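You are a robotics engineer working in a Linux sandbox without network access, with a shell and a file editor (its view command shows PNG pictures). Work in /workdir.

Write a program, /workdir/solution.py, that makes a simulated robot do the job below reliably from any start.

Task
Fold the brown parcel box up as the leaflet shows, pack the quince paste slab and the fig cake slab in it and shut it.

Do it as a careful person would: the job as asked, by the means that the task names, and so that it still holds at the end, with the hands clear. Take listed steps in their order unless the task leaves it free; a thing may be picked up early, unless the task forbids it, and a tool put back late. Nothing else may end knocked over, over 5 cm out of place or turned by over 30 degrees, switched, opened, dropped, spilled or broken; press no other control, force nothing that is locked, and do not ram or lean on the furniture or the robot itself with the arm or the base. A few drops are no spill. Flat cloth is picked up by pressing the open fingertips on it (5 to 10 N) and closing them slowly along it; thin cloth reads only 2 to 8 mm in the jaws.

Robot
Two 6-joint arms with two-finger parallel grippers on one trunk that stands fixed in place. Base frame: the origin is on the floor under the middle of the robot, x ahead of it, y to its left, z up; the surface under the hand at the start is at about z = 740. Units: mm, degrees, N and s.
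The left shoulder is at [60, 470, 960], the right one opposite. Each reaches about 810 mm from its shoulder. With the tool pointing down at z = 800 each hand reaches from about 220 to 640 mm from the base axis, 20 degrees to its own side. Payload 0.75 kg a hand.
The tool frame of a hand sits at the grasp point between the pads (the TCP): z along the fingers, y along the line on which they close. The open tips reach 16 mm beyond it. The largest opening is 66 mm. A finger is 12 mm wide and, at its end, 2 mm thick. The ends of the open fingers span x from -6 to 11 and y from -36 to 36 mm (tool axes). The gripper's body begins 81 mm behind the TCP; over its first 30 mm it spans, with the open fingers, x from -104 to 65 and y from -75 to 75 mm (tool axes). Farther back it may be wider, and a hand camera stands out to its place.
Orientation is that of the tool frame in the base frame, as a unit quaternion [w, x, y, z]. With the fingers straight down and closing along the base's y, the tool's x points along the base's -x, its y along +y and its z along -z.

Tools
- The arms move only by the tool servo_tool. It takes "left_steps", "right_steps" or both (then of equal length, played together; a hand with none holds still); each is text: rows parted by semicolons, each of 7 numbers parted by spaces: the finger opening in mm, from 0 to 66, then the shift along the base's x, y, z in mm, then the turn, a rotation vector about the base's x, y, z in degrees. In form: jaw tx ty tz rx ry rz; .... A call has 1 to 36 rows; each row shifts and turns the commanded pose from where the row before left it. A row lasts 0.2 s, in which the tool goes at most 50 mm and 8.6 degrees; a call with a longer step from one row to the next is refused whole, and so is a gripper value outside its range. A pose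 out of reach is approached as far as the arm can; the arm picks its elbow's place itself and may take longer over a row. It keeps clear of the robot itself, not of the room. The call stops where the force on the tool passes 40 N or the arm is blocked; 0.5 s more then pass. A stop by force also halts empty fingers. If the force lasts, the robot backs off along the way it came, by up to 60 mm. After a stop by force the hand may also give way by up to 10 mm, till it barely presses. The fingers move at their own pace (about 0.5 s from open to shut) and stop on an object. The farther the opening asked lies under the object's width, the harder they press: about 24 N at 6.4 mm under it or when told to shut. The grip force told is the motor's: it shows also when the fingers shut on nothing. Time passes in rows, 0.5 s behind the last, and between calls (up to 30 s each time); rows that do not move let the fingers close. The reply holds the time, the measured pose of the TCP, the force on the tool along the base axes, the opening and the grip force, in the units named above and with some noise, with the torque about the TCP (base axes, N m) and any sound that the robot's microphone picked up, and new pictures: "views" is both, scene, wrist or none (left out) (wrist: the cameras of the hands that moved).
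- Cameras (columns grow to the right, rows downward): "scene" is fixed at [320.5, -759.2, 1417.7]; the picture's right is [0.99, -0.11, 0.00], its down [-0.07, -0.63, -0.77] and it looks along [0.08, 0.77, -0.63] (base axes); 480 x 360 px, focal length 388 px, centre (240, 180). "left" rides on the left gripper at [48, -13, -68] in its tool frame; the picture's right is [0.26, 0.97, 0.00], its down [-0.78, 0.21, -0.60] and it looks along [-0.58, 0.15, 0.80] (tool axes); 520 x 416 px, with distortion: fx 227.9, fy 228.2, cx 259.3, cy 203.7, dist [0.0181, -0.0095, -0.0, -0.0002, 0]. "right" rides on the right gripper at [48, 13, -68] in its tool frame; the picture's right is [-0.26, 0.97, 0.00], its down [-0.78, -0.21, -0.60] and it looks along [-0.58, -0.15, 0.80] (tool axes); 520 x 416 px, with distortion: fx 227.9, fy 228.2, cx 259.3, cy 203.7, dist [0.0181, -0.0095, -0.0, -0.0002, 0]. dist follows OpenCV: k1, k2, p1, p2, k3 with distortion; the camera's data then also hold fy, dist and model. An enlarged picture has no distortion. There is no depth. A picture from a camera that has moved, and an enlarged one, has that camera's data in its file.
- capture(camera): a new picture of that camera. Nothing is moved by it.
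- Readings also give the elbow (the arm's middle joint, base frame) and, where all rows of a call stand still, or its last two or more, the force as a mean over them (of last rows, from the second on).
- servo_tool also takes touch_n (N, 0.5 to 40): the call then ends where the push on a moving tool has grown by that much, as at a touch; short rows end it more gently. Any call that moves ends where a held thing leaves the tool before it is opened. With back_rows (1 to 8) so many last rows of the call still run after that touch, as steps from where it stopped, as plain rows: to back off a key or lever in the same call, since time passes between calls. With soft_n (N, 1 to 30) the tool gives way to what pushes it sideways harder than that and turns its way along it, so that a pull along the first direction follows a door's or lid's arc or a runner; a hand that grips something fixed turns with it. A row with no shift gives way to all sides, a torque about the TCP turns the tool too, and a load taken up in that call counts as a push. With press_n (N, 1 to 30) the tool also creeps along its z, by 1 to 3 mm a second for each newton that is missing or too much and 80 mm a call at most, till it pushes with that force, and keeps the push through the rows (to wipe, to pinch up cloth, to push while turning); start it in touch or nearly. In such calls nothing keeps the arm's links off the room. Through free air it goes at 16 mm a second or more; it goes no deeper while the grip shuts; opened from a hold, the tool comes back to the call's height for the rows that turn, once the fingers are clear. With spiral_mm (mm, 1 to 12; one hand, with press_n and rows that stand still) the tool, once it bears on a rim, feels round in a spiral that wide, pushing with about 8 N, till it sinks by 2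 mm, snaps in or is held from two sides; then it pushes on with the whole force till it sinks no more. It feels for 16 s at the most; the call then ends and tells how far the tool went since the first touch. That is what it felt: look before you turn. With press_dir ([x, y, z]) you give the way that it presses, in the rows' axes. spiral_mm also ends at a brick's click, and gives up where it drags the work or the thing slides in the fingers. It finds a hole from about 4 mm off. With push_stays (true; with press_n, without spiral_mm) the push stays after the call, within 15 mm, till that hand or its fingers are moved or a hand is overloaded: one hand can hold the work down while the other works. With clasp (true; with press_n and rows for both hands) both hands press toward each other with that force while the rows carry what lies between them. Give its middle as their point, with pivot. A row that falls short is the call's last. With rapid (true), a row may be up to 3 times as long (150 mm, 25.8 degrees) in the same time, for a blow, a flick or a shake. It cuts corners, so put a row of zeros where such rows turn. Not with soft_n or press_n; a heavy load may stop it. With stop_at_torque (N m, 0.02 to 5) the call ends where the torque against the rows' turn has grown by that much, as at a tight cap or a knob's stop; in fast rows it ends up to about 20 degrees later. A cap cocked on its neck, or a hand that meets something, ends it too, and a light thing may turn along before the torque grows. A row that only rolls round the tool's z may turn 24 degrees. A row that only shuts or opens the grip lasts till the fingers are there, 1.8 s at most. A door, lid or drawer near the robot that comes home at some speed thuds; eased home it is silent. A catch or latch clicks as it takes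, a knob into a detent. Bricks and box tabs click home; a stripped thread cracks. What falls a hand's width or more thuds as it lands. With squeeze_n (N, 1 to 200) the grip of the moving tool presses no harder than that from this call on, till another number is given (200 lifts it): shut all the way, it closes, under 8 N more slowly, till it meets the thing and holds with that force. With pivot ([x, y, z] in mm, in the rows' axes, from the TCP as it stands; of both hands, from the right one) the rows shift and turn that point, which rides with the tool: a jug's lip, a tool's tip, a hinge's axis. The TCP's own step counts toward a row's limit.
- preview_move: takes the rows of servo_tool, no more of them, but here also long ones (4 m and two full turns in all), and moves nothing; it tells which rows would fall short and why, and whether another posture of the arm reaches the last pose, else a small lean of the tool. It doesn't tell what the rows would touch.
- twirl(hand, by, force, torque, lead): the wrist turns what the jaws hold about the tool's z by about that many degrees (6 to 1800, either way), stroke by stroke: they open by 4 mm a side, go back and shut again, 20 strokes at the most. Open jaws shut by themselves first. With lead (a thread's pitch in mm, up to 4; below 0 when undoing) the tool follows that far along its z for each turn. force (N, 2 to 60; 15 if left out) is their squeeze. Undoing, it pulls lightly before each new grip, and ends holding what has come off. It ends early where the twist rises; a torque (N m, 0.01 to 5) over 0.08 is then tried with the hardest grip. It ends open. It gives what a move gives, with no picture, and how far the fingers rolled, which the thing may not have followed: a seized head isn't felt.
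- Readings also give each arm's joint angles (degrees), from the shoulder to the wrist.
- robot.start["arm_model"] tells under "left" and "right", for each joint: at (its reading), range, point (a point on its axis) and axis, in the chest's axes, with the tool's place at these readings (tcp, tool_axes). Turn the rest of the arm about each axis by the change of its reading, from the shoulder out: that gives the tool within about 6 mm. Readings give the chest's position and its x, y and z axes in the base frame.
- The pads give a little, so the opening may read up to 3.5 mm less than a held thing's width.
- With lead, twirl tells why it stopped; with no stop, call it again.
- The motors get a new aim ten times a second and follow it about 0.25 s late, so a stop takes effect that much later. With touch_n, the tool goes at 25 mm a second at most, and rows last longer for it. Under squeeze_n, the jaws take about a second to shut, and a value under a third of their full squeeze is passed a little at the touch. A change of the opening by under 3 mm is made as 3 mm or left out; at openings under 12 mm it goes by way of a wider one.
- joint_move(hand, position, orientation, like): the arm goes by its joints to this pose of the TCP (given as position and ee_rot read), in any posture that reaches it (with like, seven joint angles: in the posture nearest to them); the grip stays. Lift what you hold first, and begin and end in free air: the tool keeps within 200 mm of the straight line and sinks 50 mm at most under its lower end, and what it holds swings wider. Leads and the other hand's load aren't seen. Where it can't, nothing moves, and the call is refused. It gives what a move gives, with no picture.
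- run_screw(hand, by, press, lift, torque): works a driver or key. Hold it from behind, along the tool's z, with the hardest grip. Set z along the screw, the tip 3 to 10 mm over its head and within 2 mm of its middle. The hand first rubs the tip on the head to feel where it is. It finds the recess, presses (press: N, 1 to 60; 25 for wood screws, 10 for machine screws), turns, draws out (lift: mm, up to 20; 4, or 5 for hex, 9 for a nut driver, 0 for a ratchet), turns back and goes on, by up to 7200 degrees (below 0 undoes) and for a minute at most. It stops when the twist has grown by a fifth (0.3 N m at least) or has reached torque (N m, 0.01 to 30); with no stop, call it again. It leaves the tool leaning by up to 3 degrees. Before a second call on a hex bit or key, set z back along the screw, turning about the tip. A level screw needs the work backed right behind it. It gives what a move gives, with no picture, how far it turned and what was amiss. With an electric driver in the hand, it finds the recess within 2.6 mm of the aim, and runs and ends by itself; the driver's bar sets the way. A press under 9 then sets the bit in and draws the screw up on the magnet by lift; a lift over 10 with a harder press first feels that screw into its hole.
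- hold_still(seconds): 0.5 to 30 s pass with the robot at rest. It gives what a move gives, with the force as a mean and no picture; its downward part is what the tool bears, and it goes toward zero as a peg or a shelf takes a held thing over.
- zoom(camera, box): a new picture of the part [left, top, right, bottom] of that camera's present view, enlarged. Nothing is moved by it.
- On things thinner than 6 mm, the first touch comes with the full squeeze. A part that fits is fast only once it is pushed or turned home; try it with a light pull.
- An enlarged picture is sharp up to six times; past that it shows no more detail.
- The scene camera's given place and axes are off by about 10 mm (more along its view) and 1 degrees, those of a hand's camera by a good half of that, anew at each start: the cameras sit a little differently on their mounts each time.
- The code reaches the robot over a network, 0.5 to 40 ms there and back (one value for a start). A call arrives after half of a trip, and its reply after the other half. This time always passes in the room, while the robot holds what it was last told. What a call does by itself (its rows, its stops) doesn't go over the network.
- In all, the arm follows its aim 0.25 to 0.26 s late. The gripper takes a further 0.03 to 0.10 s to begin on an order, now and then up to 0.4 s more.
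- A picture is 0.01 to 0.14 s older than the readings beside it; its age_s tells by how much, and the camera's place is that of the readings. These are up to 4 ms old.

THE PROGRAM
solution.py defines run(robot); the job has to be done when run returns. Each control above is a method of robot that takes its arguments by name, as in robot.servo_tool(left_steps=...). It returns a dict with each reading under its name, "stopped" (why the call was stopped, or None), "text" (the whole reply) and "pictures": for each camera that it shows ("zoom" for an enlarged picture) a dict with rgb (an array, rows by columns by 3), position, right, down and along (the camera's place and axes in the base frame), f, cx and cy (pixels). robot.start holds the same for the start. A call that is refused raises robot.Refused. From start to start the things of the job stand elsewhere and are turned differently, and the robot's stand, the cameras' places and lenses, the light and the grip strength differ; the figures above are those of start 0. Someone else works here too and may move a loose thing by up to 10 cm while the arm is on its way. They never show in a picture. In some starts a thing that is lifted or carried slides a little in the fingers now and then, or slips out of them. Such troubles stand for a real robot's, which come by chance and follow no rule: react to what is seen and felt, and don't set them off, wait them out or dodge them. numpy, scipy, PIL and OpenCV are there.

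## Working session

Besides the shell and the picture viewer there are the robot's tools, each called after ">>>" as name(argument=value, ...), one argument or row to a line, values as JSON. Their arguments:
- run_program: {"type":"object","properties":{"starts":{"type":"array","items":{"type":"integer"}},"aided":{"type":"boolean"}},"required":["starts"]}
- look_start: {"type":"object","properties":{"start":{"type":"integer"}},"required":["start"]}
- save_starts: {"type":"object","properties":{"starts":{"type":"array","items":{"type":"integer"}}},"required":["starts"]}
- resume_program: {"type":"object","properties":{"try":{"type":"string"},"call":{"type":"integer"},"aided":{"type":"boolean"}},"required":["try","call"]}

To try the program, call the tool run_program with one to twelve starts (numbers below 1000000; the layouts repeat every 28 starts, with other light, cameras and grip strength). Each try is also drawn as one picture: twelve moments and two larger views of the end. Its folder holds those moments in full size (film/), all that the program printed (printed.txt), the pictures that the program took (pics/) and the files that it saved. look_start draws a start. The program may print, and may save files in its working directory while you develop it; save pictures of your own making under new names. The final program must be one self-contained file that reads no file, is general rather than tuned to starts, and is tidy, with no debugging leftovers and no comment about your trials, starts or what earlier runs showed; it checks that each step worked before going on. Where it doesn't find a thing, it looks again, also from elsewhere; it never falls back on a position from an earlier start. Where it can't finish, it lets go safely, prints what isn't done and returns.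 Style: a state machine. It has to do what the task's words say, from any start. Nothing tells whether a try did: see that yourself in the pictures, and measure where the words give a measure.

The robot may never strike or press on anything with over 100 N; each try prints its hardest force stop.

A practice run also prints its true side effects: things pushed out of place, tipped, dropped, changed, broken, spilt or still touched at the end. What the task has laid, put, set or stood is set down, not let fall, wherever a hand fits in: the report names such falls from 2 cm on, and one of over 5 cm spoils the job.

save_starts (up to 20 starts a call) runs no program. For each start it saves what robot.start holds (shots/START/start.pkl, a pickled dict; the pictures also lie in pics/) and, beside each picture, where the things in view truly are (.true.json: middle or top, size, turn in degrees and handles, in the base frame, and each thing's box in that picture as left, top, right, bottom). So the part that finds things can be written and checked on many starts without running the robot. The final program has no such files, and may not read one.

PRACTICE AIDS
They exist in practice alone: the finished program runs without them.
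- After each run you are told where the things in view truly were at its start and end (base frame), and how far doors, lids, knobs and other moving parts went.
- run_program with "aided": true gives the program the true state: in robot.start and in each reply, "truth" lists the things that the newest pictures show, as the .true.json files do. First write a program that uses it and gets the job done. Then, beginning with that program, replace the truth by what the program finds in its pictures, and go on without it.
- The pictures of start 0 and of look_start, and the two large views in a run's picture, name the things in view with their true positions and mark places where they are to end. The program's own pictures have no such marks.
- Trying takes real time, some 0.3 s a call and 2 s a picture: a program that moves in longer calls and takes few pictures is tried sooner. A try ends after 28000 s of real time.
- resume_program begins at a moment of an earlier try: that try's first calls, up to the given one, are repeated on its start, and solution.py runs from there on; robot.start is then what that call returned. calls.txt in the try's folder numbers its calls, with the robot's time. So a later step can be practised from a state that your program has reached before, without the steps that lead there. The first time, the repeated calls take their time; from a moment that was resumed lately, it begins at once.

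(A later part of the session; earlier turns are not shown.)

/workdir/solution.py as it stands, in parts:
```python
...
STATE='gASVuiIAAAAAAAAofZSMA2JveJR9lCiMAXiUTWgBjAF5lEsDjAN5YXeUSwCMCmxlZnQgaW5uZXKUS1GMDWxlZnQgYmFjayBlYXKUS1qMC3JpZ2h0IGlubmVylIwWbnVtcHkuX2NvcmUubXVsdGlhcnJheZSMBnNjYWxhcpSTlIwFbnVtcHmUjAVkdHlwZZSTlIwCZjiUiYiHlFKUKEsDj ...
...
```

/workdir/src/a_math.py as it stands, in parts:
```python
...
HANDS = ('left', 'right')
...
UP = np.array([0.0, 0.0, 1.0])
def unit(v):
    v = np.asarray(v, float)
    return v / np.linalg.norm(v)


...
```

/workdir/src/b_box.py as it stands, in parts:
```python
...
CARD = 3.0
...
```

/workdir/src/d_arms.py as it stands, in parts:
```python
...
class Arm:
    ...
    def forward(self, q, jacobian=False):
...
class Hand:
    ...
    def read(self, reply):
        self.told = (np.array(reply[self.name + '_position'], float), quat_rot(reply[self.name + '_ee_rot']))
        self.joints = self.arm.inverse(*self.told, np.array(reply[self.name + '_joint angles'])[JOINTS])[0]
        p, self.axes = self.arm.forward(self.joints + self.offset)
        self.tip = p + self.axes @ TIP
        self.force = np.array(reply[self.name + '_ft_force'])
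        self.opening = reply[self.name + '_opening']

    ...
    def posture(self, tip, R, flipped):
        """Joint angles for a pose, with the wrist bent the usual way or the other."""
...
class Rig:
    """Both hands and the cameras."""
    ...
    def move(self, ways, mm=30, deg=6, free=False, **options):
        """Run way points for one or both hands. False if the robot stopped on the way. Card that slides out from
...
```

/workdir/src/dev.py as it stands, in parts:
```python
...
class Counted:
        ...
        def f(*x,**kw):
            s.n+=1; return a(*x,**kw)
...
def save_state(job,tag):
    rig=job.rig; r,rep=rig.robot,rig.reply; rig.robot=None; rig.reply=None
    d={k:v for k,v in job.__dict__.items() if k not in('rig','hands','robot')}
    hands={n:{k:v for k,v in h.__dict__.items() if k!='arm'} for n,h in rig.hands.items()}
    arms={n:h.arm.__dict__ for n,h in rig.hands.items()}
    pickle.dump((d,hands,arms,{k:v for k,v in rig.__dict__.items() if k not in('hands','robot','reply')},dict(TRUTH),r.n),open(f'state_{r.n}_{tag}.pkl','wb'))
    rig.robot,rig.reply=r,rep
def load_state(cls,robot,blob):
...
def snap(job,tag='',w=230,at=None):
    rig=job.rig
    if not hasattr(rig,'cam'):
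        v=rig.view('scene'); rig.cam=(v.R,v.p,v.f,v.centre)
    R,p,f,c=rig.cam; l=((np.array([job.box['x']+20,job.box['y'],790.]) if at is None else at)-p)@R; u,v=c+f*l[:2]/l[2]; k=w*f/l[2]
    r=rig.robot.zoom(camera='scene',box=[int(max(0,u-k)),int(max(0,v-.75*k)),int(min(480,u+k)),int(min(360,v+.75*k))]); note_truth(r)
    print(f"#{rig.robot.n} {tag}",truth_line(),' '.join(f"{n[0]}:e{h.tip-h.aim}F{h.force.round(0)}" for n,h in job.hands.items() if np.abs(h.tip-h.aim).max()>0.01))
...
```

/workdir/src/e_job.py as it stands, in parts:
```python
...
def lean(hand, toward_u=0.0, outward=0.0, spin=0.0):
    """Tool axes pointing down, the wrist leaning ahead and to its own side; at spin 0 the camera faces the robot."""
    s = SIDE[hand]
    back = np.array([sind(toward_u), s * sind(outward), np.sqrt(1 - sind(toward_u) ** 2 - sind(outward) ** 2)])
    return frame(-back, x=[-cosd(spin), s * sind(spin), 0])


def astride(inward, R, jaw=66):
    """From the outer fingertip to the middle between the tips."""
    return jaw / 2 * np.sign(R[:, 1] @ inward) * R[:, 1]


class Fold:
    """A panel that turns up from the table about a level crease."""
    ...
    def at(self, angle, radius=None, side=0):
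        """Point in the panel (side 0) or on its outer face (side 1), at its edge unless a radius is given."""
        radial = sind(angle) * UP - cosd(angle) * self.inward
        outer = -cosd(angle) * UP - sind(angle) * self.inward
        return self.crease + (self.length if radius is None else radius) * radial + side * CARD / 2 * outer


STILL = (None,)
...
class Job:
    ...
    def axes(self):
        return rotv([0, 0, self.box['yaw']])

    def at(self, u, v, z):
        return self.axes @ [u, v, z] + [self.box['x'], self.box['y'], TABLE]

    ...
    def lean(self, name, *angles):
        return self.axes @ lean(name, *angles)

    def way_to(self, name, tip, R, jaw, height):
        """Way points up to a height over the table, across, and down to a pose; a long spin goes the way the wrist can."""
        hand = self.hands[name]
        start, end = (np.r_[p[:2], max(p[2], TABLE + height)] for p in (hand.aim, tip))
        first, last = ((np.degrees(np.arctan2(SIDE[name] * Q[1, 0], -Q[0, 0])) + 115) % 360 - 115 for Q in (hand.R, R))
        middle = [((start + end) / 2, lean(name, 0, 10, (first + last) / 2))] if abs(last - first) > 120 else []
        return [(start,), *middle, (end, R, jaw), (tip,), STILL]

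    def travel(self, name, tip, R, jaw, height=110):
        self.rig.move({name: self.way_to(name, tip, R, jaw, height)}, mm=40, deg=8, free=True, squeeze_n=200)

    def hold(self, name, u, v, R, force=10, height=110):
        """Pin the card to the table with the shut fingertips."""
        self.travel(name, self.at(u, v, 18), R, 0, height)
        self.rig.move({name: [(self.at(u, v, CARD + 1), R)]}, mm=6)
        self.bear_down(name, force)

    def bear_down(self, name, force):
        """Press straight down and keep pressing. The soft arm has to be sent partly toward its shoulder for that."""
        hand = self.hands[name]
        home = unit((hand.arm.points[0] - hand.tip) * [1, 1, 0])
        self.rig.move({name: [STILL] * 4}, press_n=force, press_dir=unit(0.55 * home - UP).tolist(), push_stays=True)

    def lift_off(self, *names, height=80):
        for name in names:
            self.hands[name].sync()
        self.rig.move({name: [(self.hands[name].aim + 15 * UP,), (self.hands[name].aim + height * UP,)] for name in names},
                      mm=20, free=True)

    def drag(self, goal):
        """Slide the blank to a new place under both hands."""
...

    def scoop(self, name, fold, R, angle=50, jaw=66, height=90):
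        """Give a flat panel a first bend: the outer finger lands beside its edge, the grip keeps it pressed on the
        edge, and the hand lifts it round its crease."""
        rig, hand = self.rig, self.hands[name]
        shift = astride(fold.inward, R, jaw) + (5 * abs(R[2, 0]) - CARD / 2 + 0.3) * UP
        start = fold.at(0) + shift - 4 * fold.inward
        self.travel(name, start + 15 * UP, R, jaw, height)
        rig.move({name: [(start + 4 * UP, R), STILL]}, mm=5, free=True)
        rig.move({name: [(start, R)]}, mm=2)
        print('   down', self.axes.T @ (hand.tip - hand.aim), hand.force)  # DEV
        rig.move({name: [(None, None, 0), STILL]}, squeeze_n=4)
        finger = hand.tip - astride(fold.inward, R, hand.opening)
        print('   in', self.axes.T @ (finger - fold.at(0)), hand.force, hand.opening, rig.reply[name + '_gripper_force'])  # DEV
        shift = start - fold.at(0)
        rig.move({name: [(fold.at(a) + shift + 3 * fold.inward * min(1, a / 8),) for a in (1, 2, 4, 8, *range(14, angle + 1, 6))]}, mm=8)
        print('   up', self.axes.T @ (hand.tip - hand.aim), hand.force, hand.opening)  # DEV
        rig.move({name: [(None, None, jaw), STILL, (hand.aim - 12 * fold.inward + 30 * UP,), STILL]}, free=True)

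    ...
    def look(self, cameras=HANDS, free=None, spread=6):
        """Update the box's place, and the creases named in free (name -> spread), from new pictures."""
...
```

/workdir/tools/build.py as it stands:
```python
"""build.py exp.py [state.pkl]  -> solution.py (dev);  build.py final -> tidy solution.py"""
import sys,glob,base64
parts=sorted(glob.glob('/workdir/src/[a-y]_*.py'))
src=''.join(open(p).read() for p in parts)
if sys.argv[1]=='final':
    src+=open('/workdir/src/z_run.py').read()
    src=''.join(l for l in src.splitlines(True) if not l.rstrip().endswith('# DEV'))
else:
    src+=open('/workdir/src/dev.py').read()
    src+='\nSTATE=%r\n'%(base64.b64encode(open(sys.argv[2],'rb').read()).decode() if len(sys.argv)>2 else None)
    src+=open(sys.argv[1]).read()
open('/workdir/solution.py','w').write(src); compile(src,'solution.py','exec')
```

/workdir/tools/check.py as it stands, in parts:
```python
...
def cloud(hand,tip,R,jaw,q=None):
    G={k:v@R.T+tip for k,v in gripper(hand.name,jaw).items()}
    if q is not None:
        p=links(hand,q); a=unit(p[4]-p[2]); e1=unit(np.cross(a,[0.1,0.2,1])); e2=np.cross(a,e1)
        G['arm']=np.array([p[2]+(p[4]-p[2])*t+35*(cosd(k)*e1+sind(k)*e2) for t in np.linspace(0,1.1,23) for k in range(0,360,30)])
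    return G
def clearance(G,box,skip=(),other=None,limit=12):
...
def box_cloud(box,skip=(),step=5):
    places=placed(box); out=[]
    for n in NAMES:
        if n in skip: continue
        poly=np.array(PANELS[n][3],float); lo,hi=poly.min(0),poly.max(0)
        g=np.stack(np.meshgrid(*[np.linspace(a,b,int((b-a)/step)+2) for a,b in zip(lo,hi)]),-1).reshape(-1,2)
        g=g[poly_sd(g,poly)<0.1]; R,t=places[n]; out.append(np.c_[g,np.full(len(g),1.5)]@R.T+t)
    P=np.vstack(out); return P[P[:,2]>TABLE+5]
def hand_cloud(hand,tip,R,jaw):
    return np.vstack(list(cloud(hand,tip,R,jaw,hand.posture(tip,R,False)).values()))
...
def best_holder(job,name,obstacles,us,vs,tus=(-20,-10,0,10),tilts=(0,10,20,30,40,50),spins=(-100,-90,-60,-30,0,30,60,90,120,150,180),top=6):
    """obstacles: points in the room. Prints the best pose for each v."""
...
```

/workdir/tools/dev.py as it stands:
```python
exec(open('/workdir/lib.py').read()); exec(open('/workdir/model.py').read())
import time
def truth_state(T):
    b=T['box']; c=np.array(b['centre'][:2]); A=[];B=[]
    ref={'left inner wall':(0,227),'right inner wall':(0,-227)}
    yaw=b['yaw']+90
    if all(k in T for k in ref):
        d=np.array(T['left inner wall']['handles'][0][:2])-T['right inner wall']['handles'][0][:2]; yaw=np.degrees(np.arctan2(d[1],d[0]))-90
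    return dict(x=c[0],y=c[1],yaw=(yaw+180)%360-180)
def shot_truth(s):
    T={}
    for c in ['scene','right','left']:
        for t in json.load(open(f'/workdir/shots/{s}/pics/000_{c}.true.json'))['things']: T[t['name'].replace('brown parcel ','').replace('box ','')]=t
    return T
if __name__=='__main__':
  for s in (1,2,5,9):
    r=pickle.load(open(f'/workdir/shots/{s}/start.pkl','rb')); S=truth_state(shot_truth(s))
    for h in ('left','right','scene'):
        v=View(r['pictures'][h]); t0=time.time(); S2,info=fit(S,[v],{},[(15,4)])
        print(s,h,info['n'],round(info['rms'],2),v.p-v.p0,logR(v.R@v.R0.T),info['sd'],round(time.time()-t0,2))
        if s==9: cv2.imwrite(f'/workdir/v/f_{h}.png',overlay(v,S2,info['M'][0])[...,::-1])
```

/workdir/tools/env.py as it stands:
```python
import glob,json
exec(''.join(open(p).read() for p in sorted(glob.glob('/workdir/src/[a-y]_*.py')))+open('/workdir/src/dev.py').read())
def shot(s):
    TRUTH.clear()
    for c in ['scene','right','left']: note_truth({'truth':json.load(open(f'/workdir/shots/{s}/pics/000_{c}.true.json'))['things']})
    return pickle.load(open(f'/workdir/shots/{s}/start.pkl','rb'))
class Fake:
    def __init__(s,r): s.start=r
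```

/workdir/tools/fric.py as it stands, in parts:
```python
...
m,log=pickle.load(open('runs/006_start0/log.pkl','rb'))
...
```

>>> resume_program(
  try="054_start0",
  call=203,
  aided=true,
)

```text
start 0: the program ran to its end; ended at 327 s after 28 calls; force stops 1, the hardest at 48 N; side effects: none; picture: runs/056_start0/film.png
truly, at the start (base frame, mm): brown parcel box middle [331.0, 38.0, 741.0], turned -89.0 degrees; quince paste slab middle [463.0, 295.0, 750.0], turned -106.0 degrees; brown parcel box inside top [335.0, 38.0, 743.0], turned -89.0 degrees; fig cake slab middle [377.0, -335.0, 750.0], turned -114.0 degrees; brown parcel box left back ear middle [416.0, 160.0, 741.0], turned to 0.0 degrees (shut 90.0, open 0.0); brown parcel box right wall top middle [334.0, -129.0, 741.0], turned to 0.0 degrees (shut 90.0, open 0.0); brown parcel box right inner wall middle [335.0, -164.0, 741.0], turned to 0.0 degrees (shut 90.0, open 0.0); brown parcel box left wall top middle [327.0, 205.0, 741.0], turned to 0.0 degrees (shut 90.0, open 0.0); brown parcel box left inner wall middle [326.0, 240.0, 741.0], turned to 0.0 degrees (shut 90.0, open 0.0); brown parcel box right outer wall middle [334.0, -93.0, 741.0], turned to -0.0 degrees (shut 90.0, open 0.0); brown parcel box left outer wall middle [328.0, 169.0, 741.0], turned to -0.0 degrees (shut 90.0, open 0.0); brown parcel box right front ear middle [246.0, -84.0, 741.0], turned to -0.0 degrees (shut 90.0, open 0.0); brown parcel box left lid wing middle [505.0, 153.0, 741.0], turned to 0.0 degrees (shut 90.0, open 0.0); brown parcel box right back ear middle [421.0, -80.0, 741.0], turned to 0.0 degrees (shut 90.0, open 0.0); brown parcel box left front ear middle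 [241.0, 156.0, 741.0], turned to -0.0 degrees (shut 90.0, open 0.0); brown parcel box back wall middle [420.0, 40.0, 741.0], turned to -0.0 degrees (shut 90.0, open 0.0)
truly, at the end (base frame, mm): brown parcel box middle [362.0, 4.0, 741.0], turned -91.0 degrees; quince paste slab middle [463.0, 295.0, 750.0], turned -106.0 degrees; brown parcel box inside top [366.0, 4.0, 743.0], turned -91.0 degrees; fig cake slab middle [377.0, -335.0, 750.0], turned -114.0 degrees; brown parcel box right wall top middle [361.0, -92.0, 807.0], turned to 87.1 degrees (shut 90.0, open 0.0); brown parcel box left lid wing middle [420.0, 114.0, 862.0], turned to 0.0 degrees (shut 90.0, open 0.0); brown parcel box right inner wall middle [361.0, -88.0, 775.0], turned to 92.2 degrees (shut 90.0, open 0.0); brown parcel box right outer wall middle [361.0, -95.0, 774.0], turned to 89.6 degrees (shut 90.0, open 0.0); brown parcel box right lid wing middle [418.0, -108.0, 862.0], turned to -1.3 degrees (shut 90.0, open 0.0); brown parcel box lid middle [419.0, 3.0, 861.0], turned to -1.0 degrees (shut 90.0, open 0.0); brown parcel box left back ear middle [395.0, 100.0, 772.0], turned to 85.7 degrees (shut 90.0, open 0.0); brown parcel box right front ear middle [273.0, -115.0, 742.0], turned to 0.1 degrees (shut 90.0, open 0.0); brown parcel box tuck flap middle [420.0, 3.0, 945.0], turned to -0.0 degrees (shut 90.0, open 0.0); brown parcel box left inner wall middle [365.0, 173.0, 775.0], turned to 80.7 degrees (shut 90.0, open 0.0); brown parcel box left outer wall middle [364.0, 135.0, 742.0], turned to 0.5 degrees (shut 90.0, open 0.0); brown parcel box front wall middle [274.0, 5.0, 742.0], turned to 1.1 degrees (shut 90.0, open 0.0)
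truly, parts that move: brown parcel box left back ear turns from 90 (shut) to 0 (open) degrees: 0 at the start, 0 to 91 on the way, 85.7 at the end; brown parcel box right wall top turns from 90 (shut) to 0 (open) degrees: 0 at the start, 0 to 87.9 on the way, 87.1 at the end; brown parcel box right inner wall turns from 90 (shut) to 0 (open) degrees: 0 at the start, 0 to 109.6 on the way, 92.2 at the end; brown parcel box left wall top turns from 90 (shut) to 0 (open) degrees: 0 at the start, 0 to 9.4 on the way, 9.4 at the end; brown parcel box left inner wall turns from 90 (shut) to 0 (open) degrees: 0 at the start, 0 to 80.7 on the way, 80.7 at the end; brown parcel box right outer wall turns from 90 (shut) to 0 (open) degrees: -0 at the start, -0 to 90.5 on the way, 89.6 at the end; brown parcel box left outer wall turns from 90 (shut) to 0 (open) degrees: -0 at the start, -0 to 0.7 on the way, 0.5 at the end; brown parcel box right front ear turns from 90 (shut) to 0 (open) degrees: -0 at the start, -0 to 0.1 on the way, 0.1 at the end
over 206 [-32.7 -89.5  84.2] [-1.2 -0.7  2.1] [0.1 0.2 0.8] 91.3 89.8 70.9 108.1
ease1 209 [-32.6 -91.1  83.2] [-1.4 -0.8  1. ] [ 0.6 -0.6  0.4] 91.0 89.8 72.7 106.4
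ease2.5 212 [-32.6 -91.1  83.2] [-0.9 -0.9  1.9] [-1.6  1.3  0.2] 90.7 89.8 73.7 105.4
z68 215 [-31.9 -89.8  69.2] [-1.2 -2.   3.2] [-1.9 -0.1  0.3] 90.6 89.8 75.2 104.0
NOTE  ['heard=click, click', 'SOUND heard: click, click']
z62 218 [-31.  -87.9  68.3] [-2.2 -1.9 11.5] [-0.7  0.6 -0.2] 90.6 90.4 81.0 98.5
z56 221 [-29.9 -86.6  67.5] [-3.6 -2.4 16. ] [1.2 0.1 0.4] 90.6 90.5 87.9 92.3
off 224 [-31.3 -87.7  83.1] [ 0.7  2.8 -2.6] [ 0.   0.7 -0.2] 90.6 89.6 87.1 92.2
let go 227 [-31.2 -87.6  83.3] [ 1.   3.3 -2.7] [-1.3  0.1 -3.1] 90.5 89.6 87.1 92.2
away 230 [-31.2 -87.6  83.3] [ 1.7  2.5 -3.8] [ 0.1  1.  -3.3] 90.5 89.6 87.1 92.2
#231  T[362,4,741 y-1 t0] back=90 lbe=86 li=81 lt=9 ri=92 ro=90 rt=87 r:e[0.1 0.1 0.2]F[ 2.  2. -4.]
```

```bash
cd /workdir
for r in 034 035 036 037 038 039 040 045 046; do echo == $r; sed -n '/^def run/,$p' runs/${r}_start0/solution.py; done; cut -c1-220 runs/040_start0/printed.txt | tail -22
```

```text
== 034
def run(robot):
    job=load_state(Job,robot,STATE); rig=job.rig
    job.box.update({'left inner':81,'left top':10,'right inner':0})
    job.travel('right',job.at(60,-150,170),job.lean('right',0,0,90),40,170)
    job.hold('left',-25,35,job.lean('left',0,28,0),height=130); job.look(['right'])
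    grip=job.raise_back('right',0); snap(job,'raised'); save_state(job,'raised')
    rig.move({'right':[grip(a) for a in (80,68,56,48)]+[(None,None,36),STILL,grip(48,60),STILL]},mm=10,free=True)
    job.box['back']=48
    job.look(['right'],{'back':15,'lid':10}); snap(job,'released'); save_state(job,'released')
== 035
def run(robot):
    job=load_state(Job,robot,STATE); rig=job.rig
    job.box.update({'left inner':81,'left top':10,'right inner':0})
    job.travel('right',job.at(60,-150,170),job.lean('right',0,0,90),40,170)
    job.hold('left',-25,35,job.lean('left',0,28,0),height=130); job.look(['right'])
    grip=job.raise_back('right',0); snap(job,'raised'); save_state(job,'raised')
    rig.move({'right':[grip(a) for a in (80,68,56,48)]+[(None,None,36),STILL,grip(48,60),STILL]},mm=10,free=True)
    job.box['back']=48
    job.look(['right'],{'back':15,'lid':10}); snap(job,'released'); save_state(job,'released')
== 036
def run(robot):
    job=load_state(Job,robot,STATE); rig=job.rig
    job.box.update({'left inner':81,'left top':10,'right inner':0})
    job.travel('right',job.at(60,-150,170),job.lean('right',0,0,40),40,170); job.look(['right'])
    slant=job.raise_back('right',-1,76)
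    rig.move({'right':[job.ear_grip('right',slant,-1,back=a) for a in np.linspace(76,36,8)]+[(None,None,36),STILL]})
    h=job.hands['right']; rig.move({'right':[(h.aim-50*h.R[:,2],),STILL]},free=True)
    job.box['back']=34
    job.travel('right',job.at(30,-150,170),job.lean('right',0,0,130),40,170)
    job.look(['right'],{'back':15}); snap(job,'released'); save_state(job,'released')
    job.drag({'x':372,'y':-10,'yaw':0},80); job.look(HANDS,{'back':10}); save_state(job,'dragged')
    job.travel('left',job.at(-20,200,130),job.lean('left',0,25,0),58,130)
    slant=job.raise_back('right',1,88)
    rig.move({'right':[STILL]*4},press_n=10,press_dir=[0,0,-1],push_stays=True); job.box['back']=92
    job.look(['left'],{'back':5})
    snap(job,'held'); save_state(job,'held')
    job.lift_side('left'); job.box['left outer']=45; job.look(['left'],{'left outer':15}); snap(job,'lifted'); save_state(job,'lifted')
    job.roll_side('left'); snap(job,'rolled'); save_state(job,'rolled')
== 037
def run(robot):
    job=load_state(Job,robot,STATE); rig=job.rig
    job.box.update({'left inner':81,'left top':10,'right inner':0})
    job.travel('right',job.at(60,-150,170),job.lean('right',0,0,90),40,170)
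    job.hold('left',10,5,job.lean('left',0,35,0),force=28,height=130); job.look(['right'])
    def grip(a,back=0):
        R=job.lean('right',np.interp(a,[0,90],[15,-25]),0,180)
        return job.on_panel('right back ear',96,-133,1.5,back=a,**{'right back ear':86})[0]-back*R[:,2],R
    job.travel('right',*grip(0,45),36,150); rig.move({'right':[grip(0),STILL]},mm=15); rig.move({'right':[(None,None,0),STILL]},squeeze_n=12)
    peek(job,'right','pinched'); L=job.hands['left']; l0=L.tip
    for a in (15,30,45,60,75,90,75,60,45):
        rig.move({'right':[grip(a),STILL]},mm=4); peek(job,'right',str(a)); print('      left',L.tip-l0,L.force)
    rig.move({'right':[(None,None,36),STILL,grip(45,60),STILL]},mm=10,free=True); peek(job,'right','free')
== 038
def run(robot):
    job=load_state(Job,robot,STATE); rig=job.rig
    job.box.update({'left inner':81,'left top':10,'right inner':0})
    job.travel('right',job.at(60,-150,170),job.lean('right',0,0,40),40,170)
    job.hold('left',15,25,job.lean('left',0,30,0),force=15,height=130); job.look(['right']); L=job.hands['left']; l0=L.tip; print('      left',L.tip-L.aim,L.force)
    slant=job.raise_back('right',-1,76); print('      left',L.tip-l0,L.force)
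    rig.move({'right':[job.ear_grip('right',slant,-1,back=a) for a in np.linspace(76,36,8)]+[STILL]}); peek(job,'right','back')
    h=job.hands['right']; rig.move({'right':[(None,None,36),STILL,(h.aim-50*h.R[:,2],),STILL]},free=True)
    job.box['back']=30
    job.travel('right',job.at(30,-150,170),job.lean('right',0,0,90),40,170)
    job.look(['right'],{'back':15}); job.lift_off('left',height=120); snap(job,'released'); save_state(job,'released')
    # stiffness probe: press the bare table with the left fingertips and shift the command about
    R=job.lean('left',0,0,0); p=job.at(-20,-20,0)
    job.travel('left',p+15*UP,R,0,120)
    for d in ((0,0,0),(0,0,-4),(0,0,-8),(4,0,-8),(-4,0,-8),(0,4,-8),(0,-4,-8),(-4,4,-8),(0,0,30)):
        rig.move({'left':[(p+np.array(d)+3*UP,),STILL,STILL]},mm=4); print(d,L.tip-p,L.force)
    pickle.dump(LOG,open('log.pkl','wb'))
== 039
def run(robot):
    job=load_state(Job,robot,STATE); rig=job.rig
    job.box.update({'left inner':81,'left top':10,'right inner':0})
    job.travel('right',job.at(60,-150,170),job.lean('right',0,0,20),40,170)
    job.hold('left',-28,45,job.lean('left',0,20,145),force=15,height=130); job.look(['right']); L=job.hands['left']; l0=L.tip; print('      left',L.tip-L.aim,L.force)
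    job.raise_back('right',0,-46); print('      left',L.tip-l0,L.force)
    rig.move({'right':[job.ear_grip('right',a,-46+92-a,0) for a in np.linspace(92,42,9)]+[STILL]}); peek(job,'right','back')
    h=job.hands['right']; rig.move({'right':[(None,None,36),STILL,(h.aim-60*h.R[:,2],),STILL]},free=True)
    job.box['back']=38; job.box['right back ear']=85
    job.travel('right',job.at(10,-150,150),job.lean('right',0,0,30),40,150)
    job.look(['right'],{'back':15}); job.lift_off('left',height=120); snap(job,'released'); save_state(job,'released')
    job.drag({'x':372,'y':-10,'yaw':0},80); job.look(HANDS,{'back':10}); save_state(job,'dragged')
    job.travel('left',job.at(-20,200,130),job.lean('left',0,25,0),58,130)
    job.raise_back('right',180,-30)
    job.bear_down('right',22); peek(job,'right','held'); job.look(['left'],{'back':5},spread=12)
    snap(job,'held'); save_state(job,'held')
== 040
def run(robot):
    job=load_state(Job,robot,STATE); rig=job.rig
    job.box.update({'left inner':81,'left top':10,'right inner':0})
    job.travel('right',job.at(60,-150,170),job.lean('right',0,0,20),40,170)
    job.hold('left',-28,45,job.lean('left',0,20,145),force=15,height=130); job.look(['right']); L=job.hands['left']; l0=L.tip; print('      left',L.tip-L.aim,L.force)
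    job.raise_back('right',0,-50); print('      left',L.tip-l0,L.force)
    rig.move({'right':[job.ear_grip('right',a,-50+80-a,0) for a in np.linspace(80,46,9)]+[STILL]}); peek(job,'right','back')
    h=job.hands['right']; rig.move({'right':[(None,None,36),STILL,(h.aim-60*h.R[:,2],),STILL]},free=True)
    job.box['back']=38; job.box['right back ear']=85
    job.travel('right',job.at(10,-150,150),job.lean('right',0,0,30),40,150)
    job.look(['right'],{'back':15}); job.lift_off('left',height=120); snap(job,'released'); save_state(job,'released')
    job.drag({'x':372,'y':-10,'yaw':0}); job.look(HANDS,{'back':10}); save_state(job,'dragged')
    job.travel('left',job.at(-20,200,130),job.lean('left',0,25,0),58,130)
    job.raise_back('right',180,-36)
    job.bear_down('right',22); peek(job,'right','held'); job.look(['left'],{'back':5},spread=12)
    snap(job,'held'); save_state(job,'held')
== 045
def run(robot):
    job=load_state(Job,robot,STATE); rig=job.rig
    job.travel('right',job.at(-20,-200,130),job.lean('right',0,8,0),66,130)
    job.raise_back('left',180,-36)
    job.bear_down('left',12); peek(job,'left','held'); job.look(['right'],{'back':3},spread=10); save_state(job,'held')
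    R=job.lean('right',0,8,0)
    job.scoop('right',Fold(job.at(-8,-98.2,1.5),job.axes@[0,1,0],133.6),R,[(job.at(-8,-104,118),job.lean('right',0,12,0)),STILL,(job.at(-8,-150,105),),STILL])
    job.box['right outer']=40; job.look(['right'],{'right outer':12}); snap(job,'scooped'); save_state(job,'scooped')
    job.roll_side('right'); snap(job,'rolled'); save_state(job,'rolled')
    rig.move({'right':[(None,None,40),STILL,STILL]}); peek(job,'right','open')
== 046
def run(robot):
    job=load_state(Job,robot,STATE); rig=job.rig; job.box['right outer']=0
    for _ in range(3):
        job.scoop('right',Fold(job.at(-8,-168,1.5),job.axes@[0,1,0],63.8),job.lean('right',0,8,0))
        job.box['right inner']=20; job.look(['right'],{'right inner':10})
        if job.box['right inner']>10: break
    save_state(job,'scooped')
    r,a=job.side_edge('right'); print(r,a)
    job.fold_over('right',Fold(job.at(-8,-98.2,1.5),job.axes@[0,1,0],r),job.lean('right',0,25,0),a,90+a,45+a)
    job.box['right outer']=42; job.look(['right'],{'right outer':8,'right inner':6}); snap(job,'lifted'); save_state(job,'lifted')
    if job.box['right outer']<20: return
    job.roll_side('right'); snap(job,'rolled'); save_state(job,'rolled')
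    rig.move({'right':[(None,None,40),STILL,STILL]}); peek(job,'right','open')
   look 136 x=341.8~1.2 y=7.6~1.2 yaw=0.2~0.3 T[339,8,741 y1 t0] lbe=85 li=81 lt=10 rbe=84
      left [ 1.4 -0.   0.4] [-0.7  2.3 18.6]
#92 pinched [-3.2  0.4 -2.1] [-9. -6.  2.] 2.1 T[339,7,741 y0 t0] lbe=85 li=81 lt=10 rbe=88
#94 half [-0.5 -1.6  1.8] [ 0. -0.  3.] 2.0 T[338,7,741 y0 t0] back=49 lbe=85 li=81 lt=10 rbe=90
#96 raised [ 7.8  0.8 18.6] [-2. -9. 18.] 2.5 T[338,7,741 y0 t0] back=71 lbe=85 li=81 lt=10 rbe=93
      left [-0.  -0.4 -0.2] [ 1.6  0.6 17.5]
#98 back [ 1.2 -3.5 -1.4] [-4. -7. -3.] 2.0 T[337,6,742 y-1 t0] back=36 lbe=85 li=81 lt=10 rbe=89
   look 101 x=338.9~1.6 y=4.9~1.3 yaw=-0.8~0.3 back=27.4~0.8 T[337,6,741 y-1 t0] back=28 lbe=85 li=81 lt=10 rbe=84
#104 released T[336,9,742 y-1 t0] back=27 lbe=85 li=81 lt=10 rbe=84 r:e[ 0.1 -0.1  0. ]F[ 1.  3. -3.]
   lag [-0.7 -2.   0. ] [-1.7  1.9  0.1]
   look 169 x=363.8~0.8 y=-4.2~0.8 yaw=0.0~0.2 back=25.7~0.4 T[362,-4,742 y0 t0] back=26 lbe=85 li=81 lt=10 rbe=84
#117 pinched [-2.6 -1.8 -6.4] [6. 5. 0.] 2.0 T[361,-8,742 y1 t0] back=26 lbe=85 li=81 lt=9 rbe=90
#119 half [-0.1 -3.8 -1.9] [ 4.  6. -0.] 2.0 T[361,-8,744 y1 t2] back=66 front=2 li=81 lt=9 rbe=90
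#121 raised [ 4.2 -1.5 11.4] [-1. -2. 13.] 2.0 T[356,-6,741 y1 t0] back=81 li=81 lt=9 rbe=91
#123 held [ 1.4 -2.1  3.1] [ 1.  0. 17.] 2.0 T[356,-6,741 y1 t0] back=92 li=81 lt=9 rbe=90
   look 118 x=360.1~1.5 y=-6.9~0.8 yaw=1.2~0.3 back=92.6~0.4 T[356,-6,741 y1 t0] back=92 li=81 lt=9 rbe=90
#125 held T[356,-6,741 y1 t0] back=92 li=81 lt=9 rbe=90 r:e[ 1.4 -2.1  3.1]F[ 1.  0. 17.]
```

```bash
cd /workdir && cat > /tmp/c.py <<'EOF'
exec(open('/workdir/tools/check.py').read())
job=Job(Fake(shot(0))); job.box=dict(x=372,y=0,yaw=0,back=27,**{'left back ear':85,'right back ear':85})
L=job.hands['left']; inward=np.array([1.,0,0])
for spin in (90,-90):
  for out in (10,20):
    R=job.lean('left',-6,out,spin); f=Fold(job.at(-56.5,24,1.5),inward,64.9)
    tip=f.at(0)-4*inward+astride(inward,R,66); q=L.posture(tip,R,False)
    print('== spin',spin,'out',out,q.round(0),clearance(cloud(L,tip,R,66,q),job.box,skip=('front','base')))
    obs=[hand_cloud(L,f.at(a)+astride(inward,R,66),R,66) for a in (0,30,60)]+[box_cloud({**job.box,'front':a}) for a in (30,60)]
    best_holder(job,'right',obs,(-35,-25),(0,-15,-30,-45),tus=(-10,0,10,20),tilts=(10,20,30,40),spins=(-90,-60,-30,0,30,60,90,120,150),top=2)
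EOF
time python3 /tmp/c.py
```

```text
== spin 90 out 10 [ 64.  39.  93.  -2.  36. -25.] f-/table:1 f+/table:8
v=0 clear 14 u=-25 lean(20,20,-90) [ 47.  54.  68.  33.  62. 124.]
v=0 clear 13 u=-35 lean(20,30,-90) [ 46.  51.  79.  48.  53. 111.]
v=-15 clear 18 u=-25 lean(20,20,-90) [ 46.  52.  72.  34.  60. 122.]
v=-15 clear 16 u=-35 lean(10,40,30) [ 45.  45.  95.  68.  39. -36.]
v=-30 clear 19 u=-25 lean(10,30,-60) [45. 44. 91. 47. 40. 68.]
v=-30 clear 19 u=-25 lean(10,20,-30) [48. 45. 83. 29. 47. 56.]
v=-45 clear 25 u=-25 lean(0,30,0) [ 47.  39. 101.  50.  26.   5.]
v=-45 clear 24 u=-25 lean(10,20,-60) [47. 44. 87. 30. 45. 86.]
== spin 90 out 20 [ 62.  35. 102.  10.  22. -38.] f-/table:-0 f+/table:7
v=0 clear 18 u=-25 lean(20,20,-90) [ 47.  54.  68.  33.  62. 124.]
v=0 clear 16 u=-35 lean(20,30,-90) [ 46.  51.  79.  48.  53. 111.]
v=-15 clear 22 u=-25 lean(20,20,-90) [ 46.  52.  72.  34.  60. 122.]
v=-15 clear 19 u=-25 lean(20,10,-90) [ 49.  56.  61.  23.  70. 131.]
v=-30 clear 25 u=-25 lean(0,30,0) [49. 40. 97. 47. 27.  9.]
v=-30 clear 23 u=-25 lean(10,20,-30) [48. 45. 83. 29. 47. 56.]
v=-45 clear 27 u=-25 lean(10,10,-30) [50. 47. 78. 17. 55. 69.]
v=-45 clear 26 u=-25 lean(10,20,-60) [47. 44. 87. 30. 45. 86.]
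== spin -90 out 10 [ 64.  38.  95.  -2.  35. 155.] f+/table:1 f-/table:8
v=0 clear 11 u=-25 lean(20,20,-90) [ 47.  54.  68.  33.  62. 124.]
v=0 clear 11 u=-35 lean(20,30,-90) [ 46.  51.  79.  48.  53. 111.]
v=-15 clear 16 u=-35 lean(10,40,30) [ 45.  45.  95.  68.  39. -36.]
v=-15 clear 16 u=-25 lean(20,20,-90) [ 46.  52.  72.  34.  60. 122.]
v=-30 clear 23 u=-25 lean(0,30,0) [49. 40. 97. 47. 27.  9.]
v=-30 clear 19 u=-25 lean(10,30,-60) [45. 44. 91. 47. 40. 68.]
v=-45 clear 26 u=-25 lean(10,20,-60) [47. 44. 87. 30. 45. 86.]
v=-45 clear 25 u=-25 lean(0,30,0) [ 47.  39. 101.  50.  26.   5.]
== spin -90 out 20 [ 62.  35. 104.  11.  21. 141.] f+/table:-0 f-/table:7
v=0 clear 19 u=-25 lean(10,30,-90) [ 48.  47.  85.  45.  41. 108.]
v=0 clear 19 u=-35 lean(10,30,-90) [ 49.  46.  87.  46.  40. 108.]
v=-15 clear 22 u=-25 lean(20,20,-90) [ 46.  52.  72.  34.  60. 122.]
v=-15 clear 21 u=-25 lean(0,30,0) [50. 42. 94. 44. 27. 13.]
v=-30 clear 27 u=-25 lean(10,20,-60) [48. 45. 84. 30. 47. 88.]
v=-30 clear 25 u=-25 lean(0,30,0) [49. 40. 97. 47. 27.  9.]
v=-45 clear 27 u=-25 lean(0,20,0) [50. 40. 94. 24. 33. 32.]
v=-45 clear 27 u=-25 lean(10,10,-30) [50. 47. 78. 17. 55. 69.]
real	0m31.583s
user	0m31.588s
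sys	0m0.075s
```

```bash
cd /workdir && cat > /tmp/c.py <<'EOF'
exec(open('/workdir/tools/check.py').read())
job=Job(Fake(shot(0))); job.box=dict(x=372,y=0,yaw=0,back=27,**{'left back ear':85,'right back ear':85})
L=job.hands['left']; H=job.hands['right']; inward=np.array([1.,0,0])
R=job.lean('left',-6,15,90); f=Fold(job.at(-56.5,24,1.5),inward,64.9)
obs=[hand_cloud(L,f.at(a)+astride(inward,R,j),R,j) for a,j in ((0,66),(30,66),(60,60),(85,45))]+[box_cloud({**job.box,'front':a}) for a in (30,60,85)]
best_holder(job,'right',obs,(-25,-15),(-15,-30),tus=(-10,0,10,20),tilts=(20,30,40),spins=(-90,-60,-30,0,30,60,90,120,150),top=3)
print('stage 2')
for spin in (90,-90):
  R=job.lean('left',-12,22,spin); f=Fold(job.at(-56.5,35,1.5),inward,64.9); print(spin,L.posture(f.at(45),R,False).round(0),L.posture(f.at(150),R,False).round(0))
  poses=[(f.at(a,r,1)+astride(inward,R,j),R,j) for a,r,j in ((40,75,66),(70,55,66),(100,50,40),(130,50,20),(157,50,12))]
  print([clearance(cloud(L,*p),{**job.box,'front':a},skip=('front',)) for p,a in zip(poses,(40,70,100,130,157))])
  obs=[hand_cloud(L,*p) for p in poses]+[box_cloud({**job.box,'front':a}) for a in (90,110,130,145,157)]
  best_holder(job,'right',obs,(25,35,45),(-15,-30,-45),tus=(-10,0,10,20),tilts=(10,20,30),spins=(-90,-60,-30,0,30,60,90,120,150),top=2)
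EOF
time python3 /tmp/c.py
```

```text
v=-15 clear 19 u=-25 lean(20,20,-90) [ 46.  52.  72.  34.  60. 122.]
v=-15 clear 18 u=-15 lean(20,20,-90) [ 46.  53.  69.  33.  62. 122.]
v=-15 clear 13 u=-15 lean(10,20,-30) [48. 48. 77. 28. 50. 59.]
v=-30 clear 18 u=-15 lean(10,20,-30) [47. 46. 81. 29. 48. 56.]
v=-30 clear 17 u=-15 lean(0,30,0) [48. 41. 96. 46. 28. 10.]
v=-30 clear 16 u=-15 lean(10,20,-90) [ 47.  46.  82.  29.  48. 120.]
stage 2
90 [ 65.  27. 110.  -6.  18. -22.] [ 53.  35.  96.   8.  23. -46.]
['', '', '', '', '']
v=-15 clear 21 u=35 lean(10,10,-90) [ 47.  59.  54.  15.  68. 132.]
v=-15 clear 20 u=35 lean(10,20,-90) [ 45.  54.  65.  26.  56. 123.]
v=-30 clear 21 u=35 lean(10,10,-90) [ 46.  56.  59.  16.  66. 130.]
v=-30 clear 18 u=25 lean(20,10,-90) [ 44.  62.  49.  22.  78. 130.]
v=-45 clear 17 u=35 lean(0,10,0) [48. 49. 72.  9. 52. 43.]
v=-45 clear 16 u=35 lean(0,10,30) [48. 49. 72.  9. 52. 14.]
-90 [ 65.  26. 112.  -6.  17. 157.] [ 53.  35.  98.   9.  22. 132.]
['', '', '', '', '']
v=-15 clear 21 u=35 lean(10,10,-90) [ 47.  59.  54.  15.  68. 132.]
v=-15 clear 20 u=35 lean(10,20,-90) [ 45.  54.  65.  26.  56. 123.]
v=-30 clear 21 u=35 lean(10,10,-90) [ 46.  56.  59.  16.  66. 130.]
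v=-30 clear 18 u=25 lean(20,10,-90) [ 44.  62.  49.  22.  78. 130.]
v=-45 clear 17 u=35 lean(0,10,0) [48. 49. 72.  9. 52. 43.]
v=-45 clear 14 u=45 lean(-10,10,0) [50. 46. 78. -2. 41. 52.]
real	0m12.921s
user	0m12.958s
sys	0m0.073s
```

```bash
cd /workdir && python3 - <<'EOF'
s=open('src/e_job.py').read()
old=s[s.index("    def hold(self, name"):s.index("    def bear_down")]
new='''    def hold(self, name, u, v, R, depth=8, height=110):
        """Pin the card to the table with the shut fingertips. The soft arm presses with about 1 N for each mm that it
        is sent too deep, and has to be sent partly toward its shoulder to press straight down."""
        hand, spot = self.hands[name], self.at(u, v, CARD + 1)
        self.travel(name, spot + 15 * UP, R, 0, height)
        home = unit((hand.arm.points[0] - spot) * [1, 1, 0])
        self.rig.move({name: [(spot, R), (spot + depth * (0.5 * home - UP),), STILL]}, mm=5)

'''
s=s.replace(old,new)
s=s.replace("def scoop(self, name, fold, R, angle=50, jaw=66, height=90):","def scoop(self, name, fold, R, angle=50, jaw=66, height=90, squeeze=4):")
s=s.replace("rig.move({name: [(None, None, 0), STILL]}, squeeze_n=4)","rig.move({name: [(None, None, 0), STILL]}, squeeze_n=squeeze)")
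open('src/e_job.py','w').write(s)
EOF
cat > exp.py <<'EOF'
def run(robot):
    job=load_state(Job,robot,STATE); rig=job.rig; L=job.hands['left']; H=job.hands['right']
    job.drag({'x':384,'y':-5,'yaw':0}); job.look(HANDS,{'back':5},spread=10); save_state(job,'dragged')
    job.travel('left',job.at(-70,110,120),job.lean('left',0,10,90),66,130)
    job.hold('right',-25,-12,job.lean('right',18,20,-90),12,140); print('holder',H.tip-job.at(-25,-12,3),H.force)
    job.look(['left']); save_state(job,'held')
    inward=job.axes@[1,0,0]; h0=H.tip
    job.scoop('left',Fold(job.at(-56.5,24,1.5),inward,64.9),job.lean('left',-6,14,90),angle=75,squeeze=8,height=60)
    print('holder',H.tip-h0,H.force); snap(job,'scooped'); save_state(job,'scooped')
EOF
python3 tools/build.py exp.py runs/040_start0/state_112_dragged.pkl && python3 tools/dry.py | grep -v '^ \.'
```

```text
(no output)
```

>>> resume_program(
  try="040_start0",
  call=112,
  aided=true,
)

```text
start 0: the program ran to its end; ended at 228 s after 19 calls; force stops 0; side effects: sweet box is still touched; picture: runs/057_start0/film.png
truly, at the start (base frame, mm): brown parcel box middle [331.0, 38.0, 741.0], turned -89.0 degrees; quince paste slab middle [463.0, 295.0, 750.0], turned -106.0 degrees; brown parcel box inside top [335.0, 38.0, 743.0], turned -89.0 degrees; fig cake slab middle [377.0, -335.0, 750.0], turned -114.0 degrees; brown parcel box left back ear middle [416.0, 160.0, 741.0], turned to 0.0 degrees (shut 90.0, open 0.0); brown parcel box right wall top middle [334.0, -129.0, 741.0], turned to 0.0 degrees (shut 90.0, open 0.0); brown parcel box right inner wall middle [335.0, -164.0, 741.0], turned to 0.0 degrees (shut 90.0, open 0.0); brown parcel box left wall top middle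 [327.0, 205.0, 741.0], turned to 0.0 degrees (shut 90.0, open 0.0); brown parcel box left inner wall middle [326.0, 240.0, 741.0], turned to 0.0 degrees (shut 90.0, open 0.0); brown parcel box right outer wall middle [334.0, -93.0, 741.0], turned to -0.0 degrees (shut 90.0, open 0.0); brown parcel box left outer wall middle [328.0, 169.0, 741.0], turned to -0.0 degrees (shut 90.0, open 0.0); brown parcel box right front ear middle [246.0, -84.0, 741.0], turned to -0.0 degrees (shut 90.0, open 0.0); brown parcel box left lid wing middle [505.0, 153.0, 741.0], turned to 0.0 degrees (shut 90.0, open 0.0); brown parcel box right back ear middle [421.0, -80.0, 741.0], turned to 0.0 degrees (shut 90.0, open 0.0); brown parcel box left front ear middle [241.0, 156.0, 741.0], turned to -0.0 degrees (shut 90.0, open 0.0); brown parcel box back wall middle [420.0, 40.0, 741.0], turned to -0.0 degrees (shut 90.0, open 0.0)
truly, at the end (base frame, mm): brown parcel box middle [391.0, -6.0, 741.0], turned -92.0 degrees; quince paste slab middle [463.0, 295.0, 750.0], turned -106.0 degrees; brown parcel box inside top [395.0, -6.0, 743.0], turned -92.0 degrees; fig cake slab middle [377.0, -335.0, 750.0], turned -114.0 degrees; brown parcel box front wall middle [302.0, -2.0, 741.0], turned to 0.0 degrees (shut 90.0, open 0.0); brown parcel box back wall middle [477.0, -9.0, 756.0], turned to 25.5 degrees (shut 90.0, open 0.0); brown parcel box right outer wall middle [386.0, -137.0, 742.0], turned to 0.1 degrees (shut 90.0, open 0.0); brown parcel box right front ear middle [299.0, -122.0, 742.0], turned to 0.0 degrees (shut 90.0, open 0.0); brown parcel box right back ear middle [461.0, -106.0, 777.0], turned to 84.0 degrees (shut 90.0, open 0.0); brown parcel box left front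 ear middle [308.0, 118.0, 742.0], turned to 0.2 degrees (shut 90.0, open 0.0); brown parcel box right wall top middle [384.0, -172.0, 742.0], turned to 0.0 degrees (shut 90.0, open 0.0); brown parcel box left back ear middle [469.0, 88.0, 777.0], turned to 85.3 degrees (shut 90.0, open 0.0); brown parcel box left outer wall middle [396.0, 125.0, 742.0], turned to 0.0 degrees (shut 90.0, open 0.0); brown parcel box left inner wall middle [398.0, 164.0, 775.0], turned to 80.9 degrees (shut 90.0, open 0.0); brown parcel box right inner wall middle [383.0, -208.0, 742.0], turned to 0.0 degrees (shut 90.0, open 0.0); brown parcel box left wall top middle [398.0, 161.0, 742.0], turned to 9.5 degrees (shut 90.0, open 0.0)
truly, parts that move: brown parcel box left back ear turns from 90 (shut) to 0 (open) degrees: 0 at the start, 0 to 165.6 on the way, 85.3 at the end; brown parcel box right wall top turns from 90 (shut) to 0 (open) degrees: 0 at the start, -0.2 to 0.1 on the way, 0 at the end; brown parcel box right inner wall turns from 90 (shut) to 0 (open) degrees: 0 at the start, -0.1 to 0 on the way, 0 at the end; brown parcel box left wall top turns from 90 (shut) to 0 (open) degrees: 0 at the start, -0.7 to 25.8 on the way, 9.5 at the end; brown parcel box left inner wall turns from 90 (shut) to 0 (open) degrees: 0 at the start, 0 to 154.1 on the way, 80.9 at the end; brown parcel box right outer wall turns from 90 (shut) to 0 (open) degrees: -0 at the start, -0 to 0.2 on the way, 0.1 at the end; brown parcel box left outer wall turns from 90 (shut) to 0 (open) degrees: -0 at the start, -0 to 0.2 on the way, 0 at the end; brown parcel box right front ear turns from 90 (shut) to 0 (open) degrees: -0 at the start, -0 to -0 on the way, 0 at the end
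   lag [-1.9 -0.6 -0.2] [-2.2  1.6  0.1]
   look 173 x=381.9~0.8 y=-4.1~0.8 yaw=0.5~0.2 back=25.4~0.4 T[380,-4,742 y1 t0] back=26 lbe=85 li=81 lt=10 rbe=84
holder [ 1.8 -0.6  1. ] [ 1.8 -1.1 20.1]
   look 143 x=382.5~1.2 y=-4.2~0.9 yaw=0.7~0.3 T[380,-3,741 y1 t0] back=26 lbe=85 li=81 lt=10 rbe=84
   down [ 1.2 -0.9  1. ] [ 1.1 -1.4  4. ]
   in [ 1.1 -1.8  0.3] [-7.6  1.9 10.9] 27.3 6.6
   up [-0.2 -1.8 -1.8] [-4.6  6.   1. ] 0.0
holder [ 6.3 -1.5  0.4] [ 3.6  0.6 11. ]
#131 scooped T[391,-6,741 y-2 t0] back=26 lbe=85 li=81 lt=10 rbe=84 r:e[11.3  2.9 12.4]F[ 4.  1. 11.]
```

```bash
cd /workdir && cat tools/fric.py; ls runs/*/log.pkl; cat > /tmp/k.py <<'EOF'
exec(open('/workdir/tools/env.py').read())
rig=Rig(Fake(shot(0)))
for f in sorted(glob.glob('/workdir/runs/*/log.pkl')):
    Lg=pickle.load(open(f,'rb'))
    try:
      for n in HANDS:
        X=[];Y=[]
        for e in Lg:
            q,qc,F,T,lag=e[n]; J=rig.hands[n].arm.forward(q,True)[2]
            tau=np.degrees(J[:3].T@F)/1000+J[3:].T@T
            X.append(q-qc);Y.append(tau)
        X=np.array(X);Y=np.array(Y)
        out=[]
        for j in range(6):
            A=np.c_[X[:,j],np.ones(len(X))]; w=np.ones(len(X))
            for _ in range(10):
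                c=np.linalg.lstsq(A*w[:,None],Y[:,j]*w,rcond=None)[0]; r=Y[:,j]-A@c; w=1/np.sqrt(1+(r/(1.5*np.median(abs(r))+1e-6))**2)
            out.append(f'{c[0]:.2f}({c[1]:+.2f},r{np.median(abs(r)):.2f},x{X[:,j].std():.1f})')
        print(f[14:17],n,len(X),*out)
    except Exception as ex: print(f,ex)
EOF
python3 /tmp/k.py
```

```text
exec(open('lib.py').read())
np.set_printoptions(precision=2)
m,log=pickle.load(open('runs/006_start0/log.pkl','rb'))
for h in H:
    A=Arm(m[h],np.array([0,0,960.])); print(h)
    D=[];T=[];S=[];qp=None
    for c,r in (log[3:] if h=='left' else log[3:21]):
        q=joints(r,h)
        qm,_=A.ik(np.array(r[h+'_position']),quat_R(r[h+'_ee_rot']),q)
        qc,_=A.ik(*c[h],q); J=A.fk(qm,True)[2]
        J[:3]*=180/np.pi/1000
        T.append(-J.T@np.r_[r[h+'_ft_force'],r[h+'_torque']]); D.append(qc-qm); S.append(qm-(qp if qp is not None else qm)); qp=qm
    D=np.array(D);T=np.array(T);S=np.array(S)
    for j in range(6):
        a=np.polyfit(D[:,j],T[:,j],1); print(j,'Nm/deg %.3f off %.2f deg res %.3f'%(a[0],-a[1]/a[0],np.std(T[:,j]-np.polyval(a,D[:,j]))),'up %.2f %.2f down %.2f %.2f'%(T[S[:,j]>.7,j].mean(),T[S[:,j]>.7,j].std(),T[S[:,j]<-.7,j].mean(),T[S[:,j]<-.7,j].std()))
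runs/006_start0/log.pkl
runs/015_start0/log.pkl
runs/015_start20/log.pkl
runs/024_start0/log.pkl
runs/038_start0/log.pkl
/workdir/runs/006_start0/log.pkl too many values to unpack (expected 5)
/workdir/runs/015_start0/log.pkl list indices must be integers or slices, not str
/workdir/runs/015_start20/log.pkl list indices must be integers or slices, not str
/workdir/runs/024_start0/log.pkl list indices must be integers or slices, not str
038 left 22 0.24(+0.10,r0.29,x0.4) -0.15(-1.01,r1.15,x2.6) -3.24(+0.90,r0.83,x0.8) 0.13(-0.02,r0.12,x3.3) 0.13(+0.55,r0.34,x2.1) -0.00(-0.01,r0.02,x3.4)
038 right 22 0.18(-0.16,r0.22,x0.4) 0.01(+0.33,r0.24,x2.0) 1.42(+1.29,r0.47,x0.9) -0.06(+0.00,r0.08,x0.6) 0.18(+1.22,r0.18,x1.1) 0.00(+0.02,r0.01,x0.6)
```

```bash
cd /workdir && python3 tools/fric.py; cat > exp.py <<'EOF'
def run(robot):
    job=load_state(Job,robot,STATE); rig=job.rig
    job.lift_off('right',height=100)
    P={'left':job.at(-90,230,0),'right':job.at(-10,-265,0)}; R={'left':job.lean('left',-6,14,90),'right':job.lean('right',0,20,0)}
    rig.move({n:job.way_to(n,P[n]+15*UP,R[n],0,130) for n in HANDS},free=True,squeeze_n=200); LOG.clear()
    for d in ((0,0,0),(0,0,-6),(0,0,-12),(6,0,-12),(-6,0,-12),(-12,0,-12),(0,0,-12),(0,8,-12),(0,-8,-12),(-8,8,-16),(-8,-8,-16),(0,0,-4),(0,0,30),(20,0,30),(0,20,30),(0,0,10)):
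        rig.move({n:[(P[n]+np.array(d),),STILL,STILL] for n in HANDS},mm=4); print(d,*[(job.hands[n].tip-P[n],job.hands[n].force) for n in HANDS])
    pickle.dump(LOG,open('log.pkl','wb'))
EOF
python3 tools/build.py exp.py runs/057_start0/state_131_scooped.pkl && python3 tools/dry.py | grep -v '^ \.'
```

```text
left
0 Nm/deg 0.808 off 0.13 deg res 0.324 up 0.33 0.30 down -0.17 0.33
1 Nm/deg 0.488 off 0.45 deg res 0.637 up -0.04 0.57 down -0.60 0.41
2 Nm/deg 2.973 off -0.44 deg res 0.697 up 1.44 0.34 down -1.79 0.47
3 Nm/deg 0.031 off -1.55 deg res 0.155 up -0.04 0.17 down 0.08 0.12
4 Nm/deg -0.944 off 0.15 deg res 0.671 up -0.25 0.77 down 0.20 0.72
5 Nm/deg -0.020 off 1.07 deg res 0.031 up -0.02 0.03 down 0.03 0.02
right
0 Nm/deg 1.483 off 0.10 deg res 0.498 up 0.36 0.34 down -0.37 0.59
1 Nm/deg 0.482 off 0.73 deg res 0.476 up 0.10 0.58 down -0.87 0.40
2 Nm/deg 2.877 off -0.68 deg res 0.767 up 1.47 0.26 down -1.61 0.66
3 Nm/deg 0.002 off -0.53 deg res 0.157 up -0.00 0.18 down 0.03 0.11
4 Nm/deg -1.039 off -0.18 deg res 0.606 up -0.74 0.58 down 0.49 0.44
5 Nm/deg -0.034 off 0.46 deg res 0.033 up -0.01 0.04 down 0.02 0.03
SINGULAR left [289.6 224.6 728. ] 0.0 [ 43.  22. 135.  37.  11. -79.]
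SINGULAR left [287.6 224.6 728. ] 0.0 [ 43.  22. 136.  37.  11. -79.]
SINGULAR left [280.6 224.6 728. ] 0.0 [ 44.  22. 137.  38.  10. -79.]
SINGULAR left [281.6 224.6 728. ] 0.0 [ 44.  22. 137.  38.  10. -79.]
SINGULAR left [289.6 228.6 728. ] 0.0 [ 42.  22. 136.  38.  11. -81.]
SINGULAR left [289.6 228.6 728. ] 0.0 [ 42.  22. 136.  38.  11. -81.]
SINGULAR left [288.  219.8 727.2] 0.0 [ 44.  22. 135.  36.  11. -77.]
SINGULAR left [281.6 228.6 724. ] 0.0 [ 43.  22. 137.  43.   9. -85.]
SINGULAR left [283.2 218.2 726.4] 0.0 [ 44.  22. 135.  36.  10. -76.]
```

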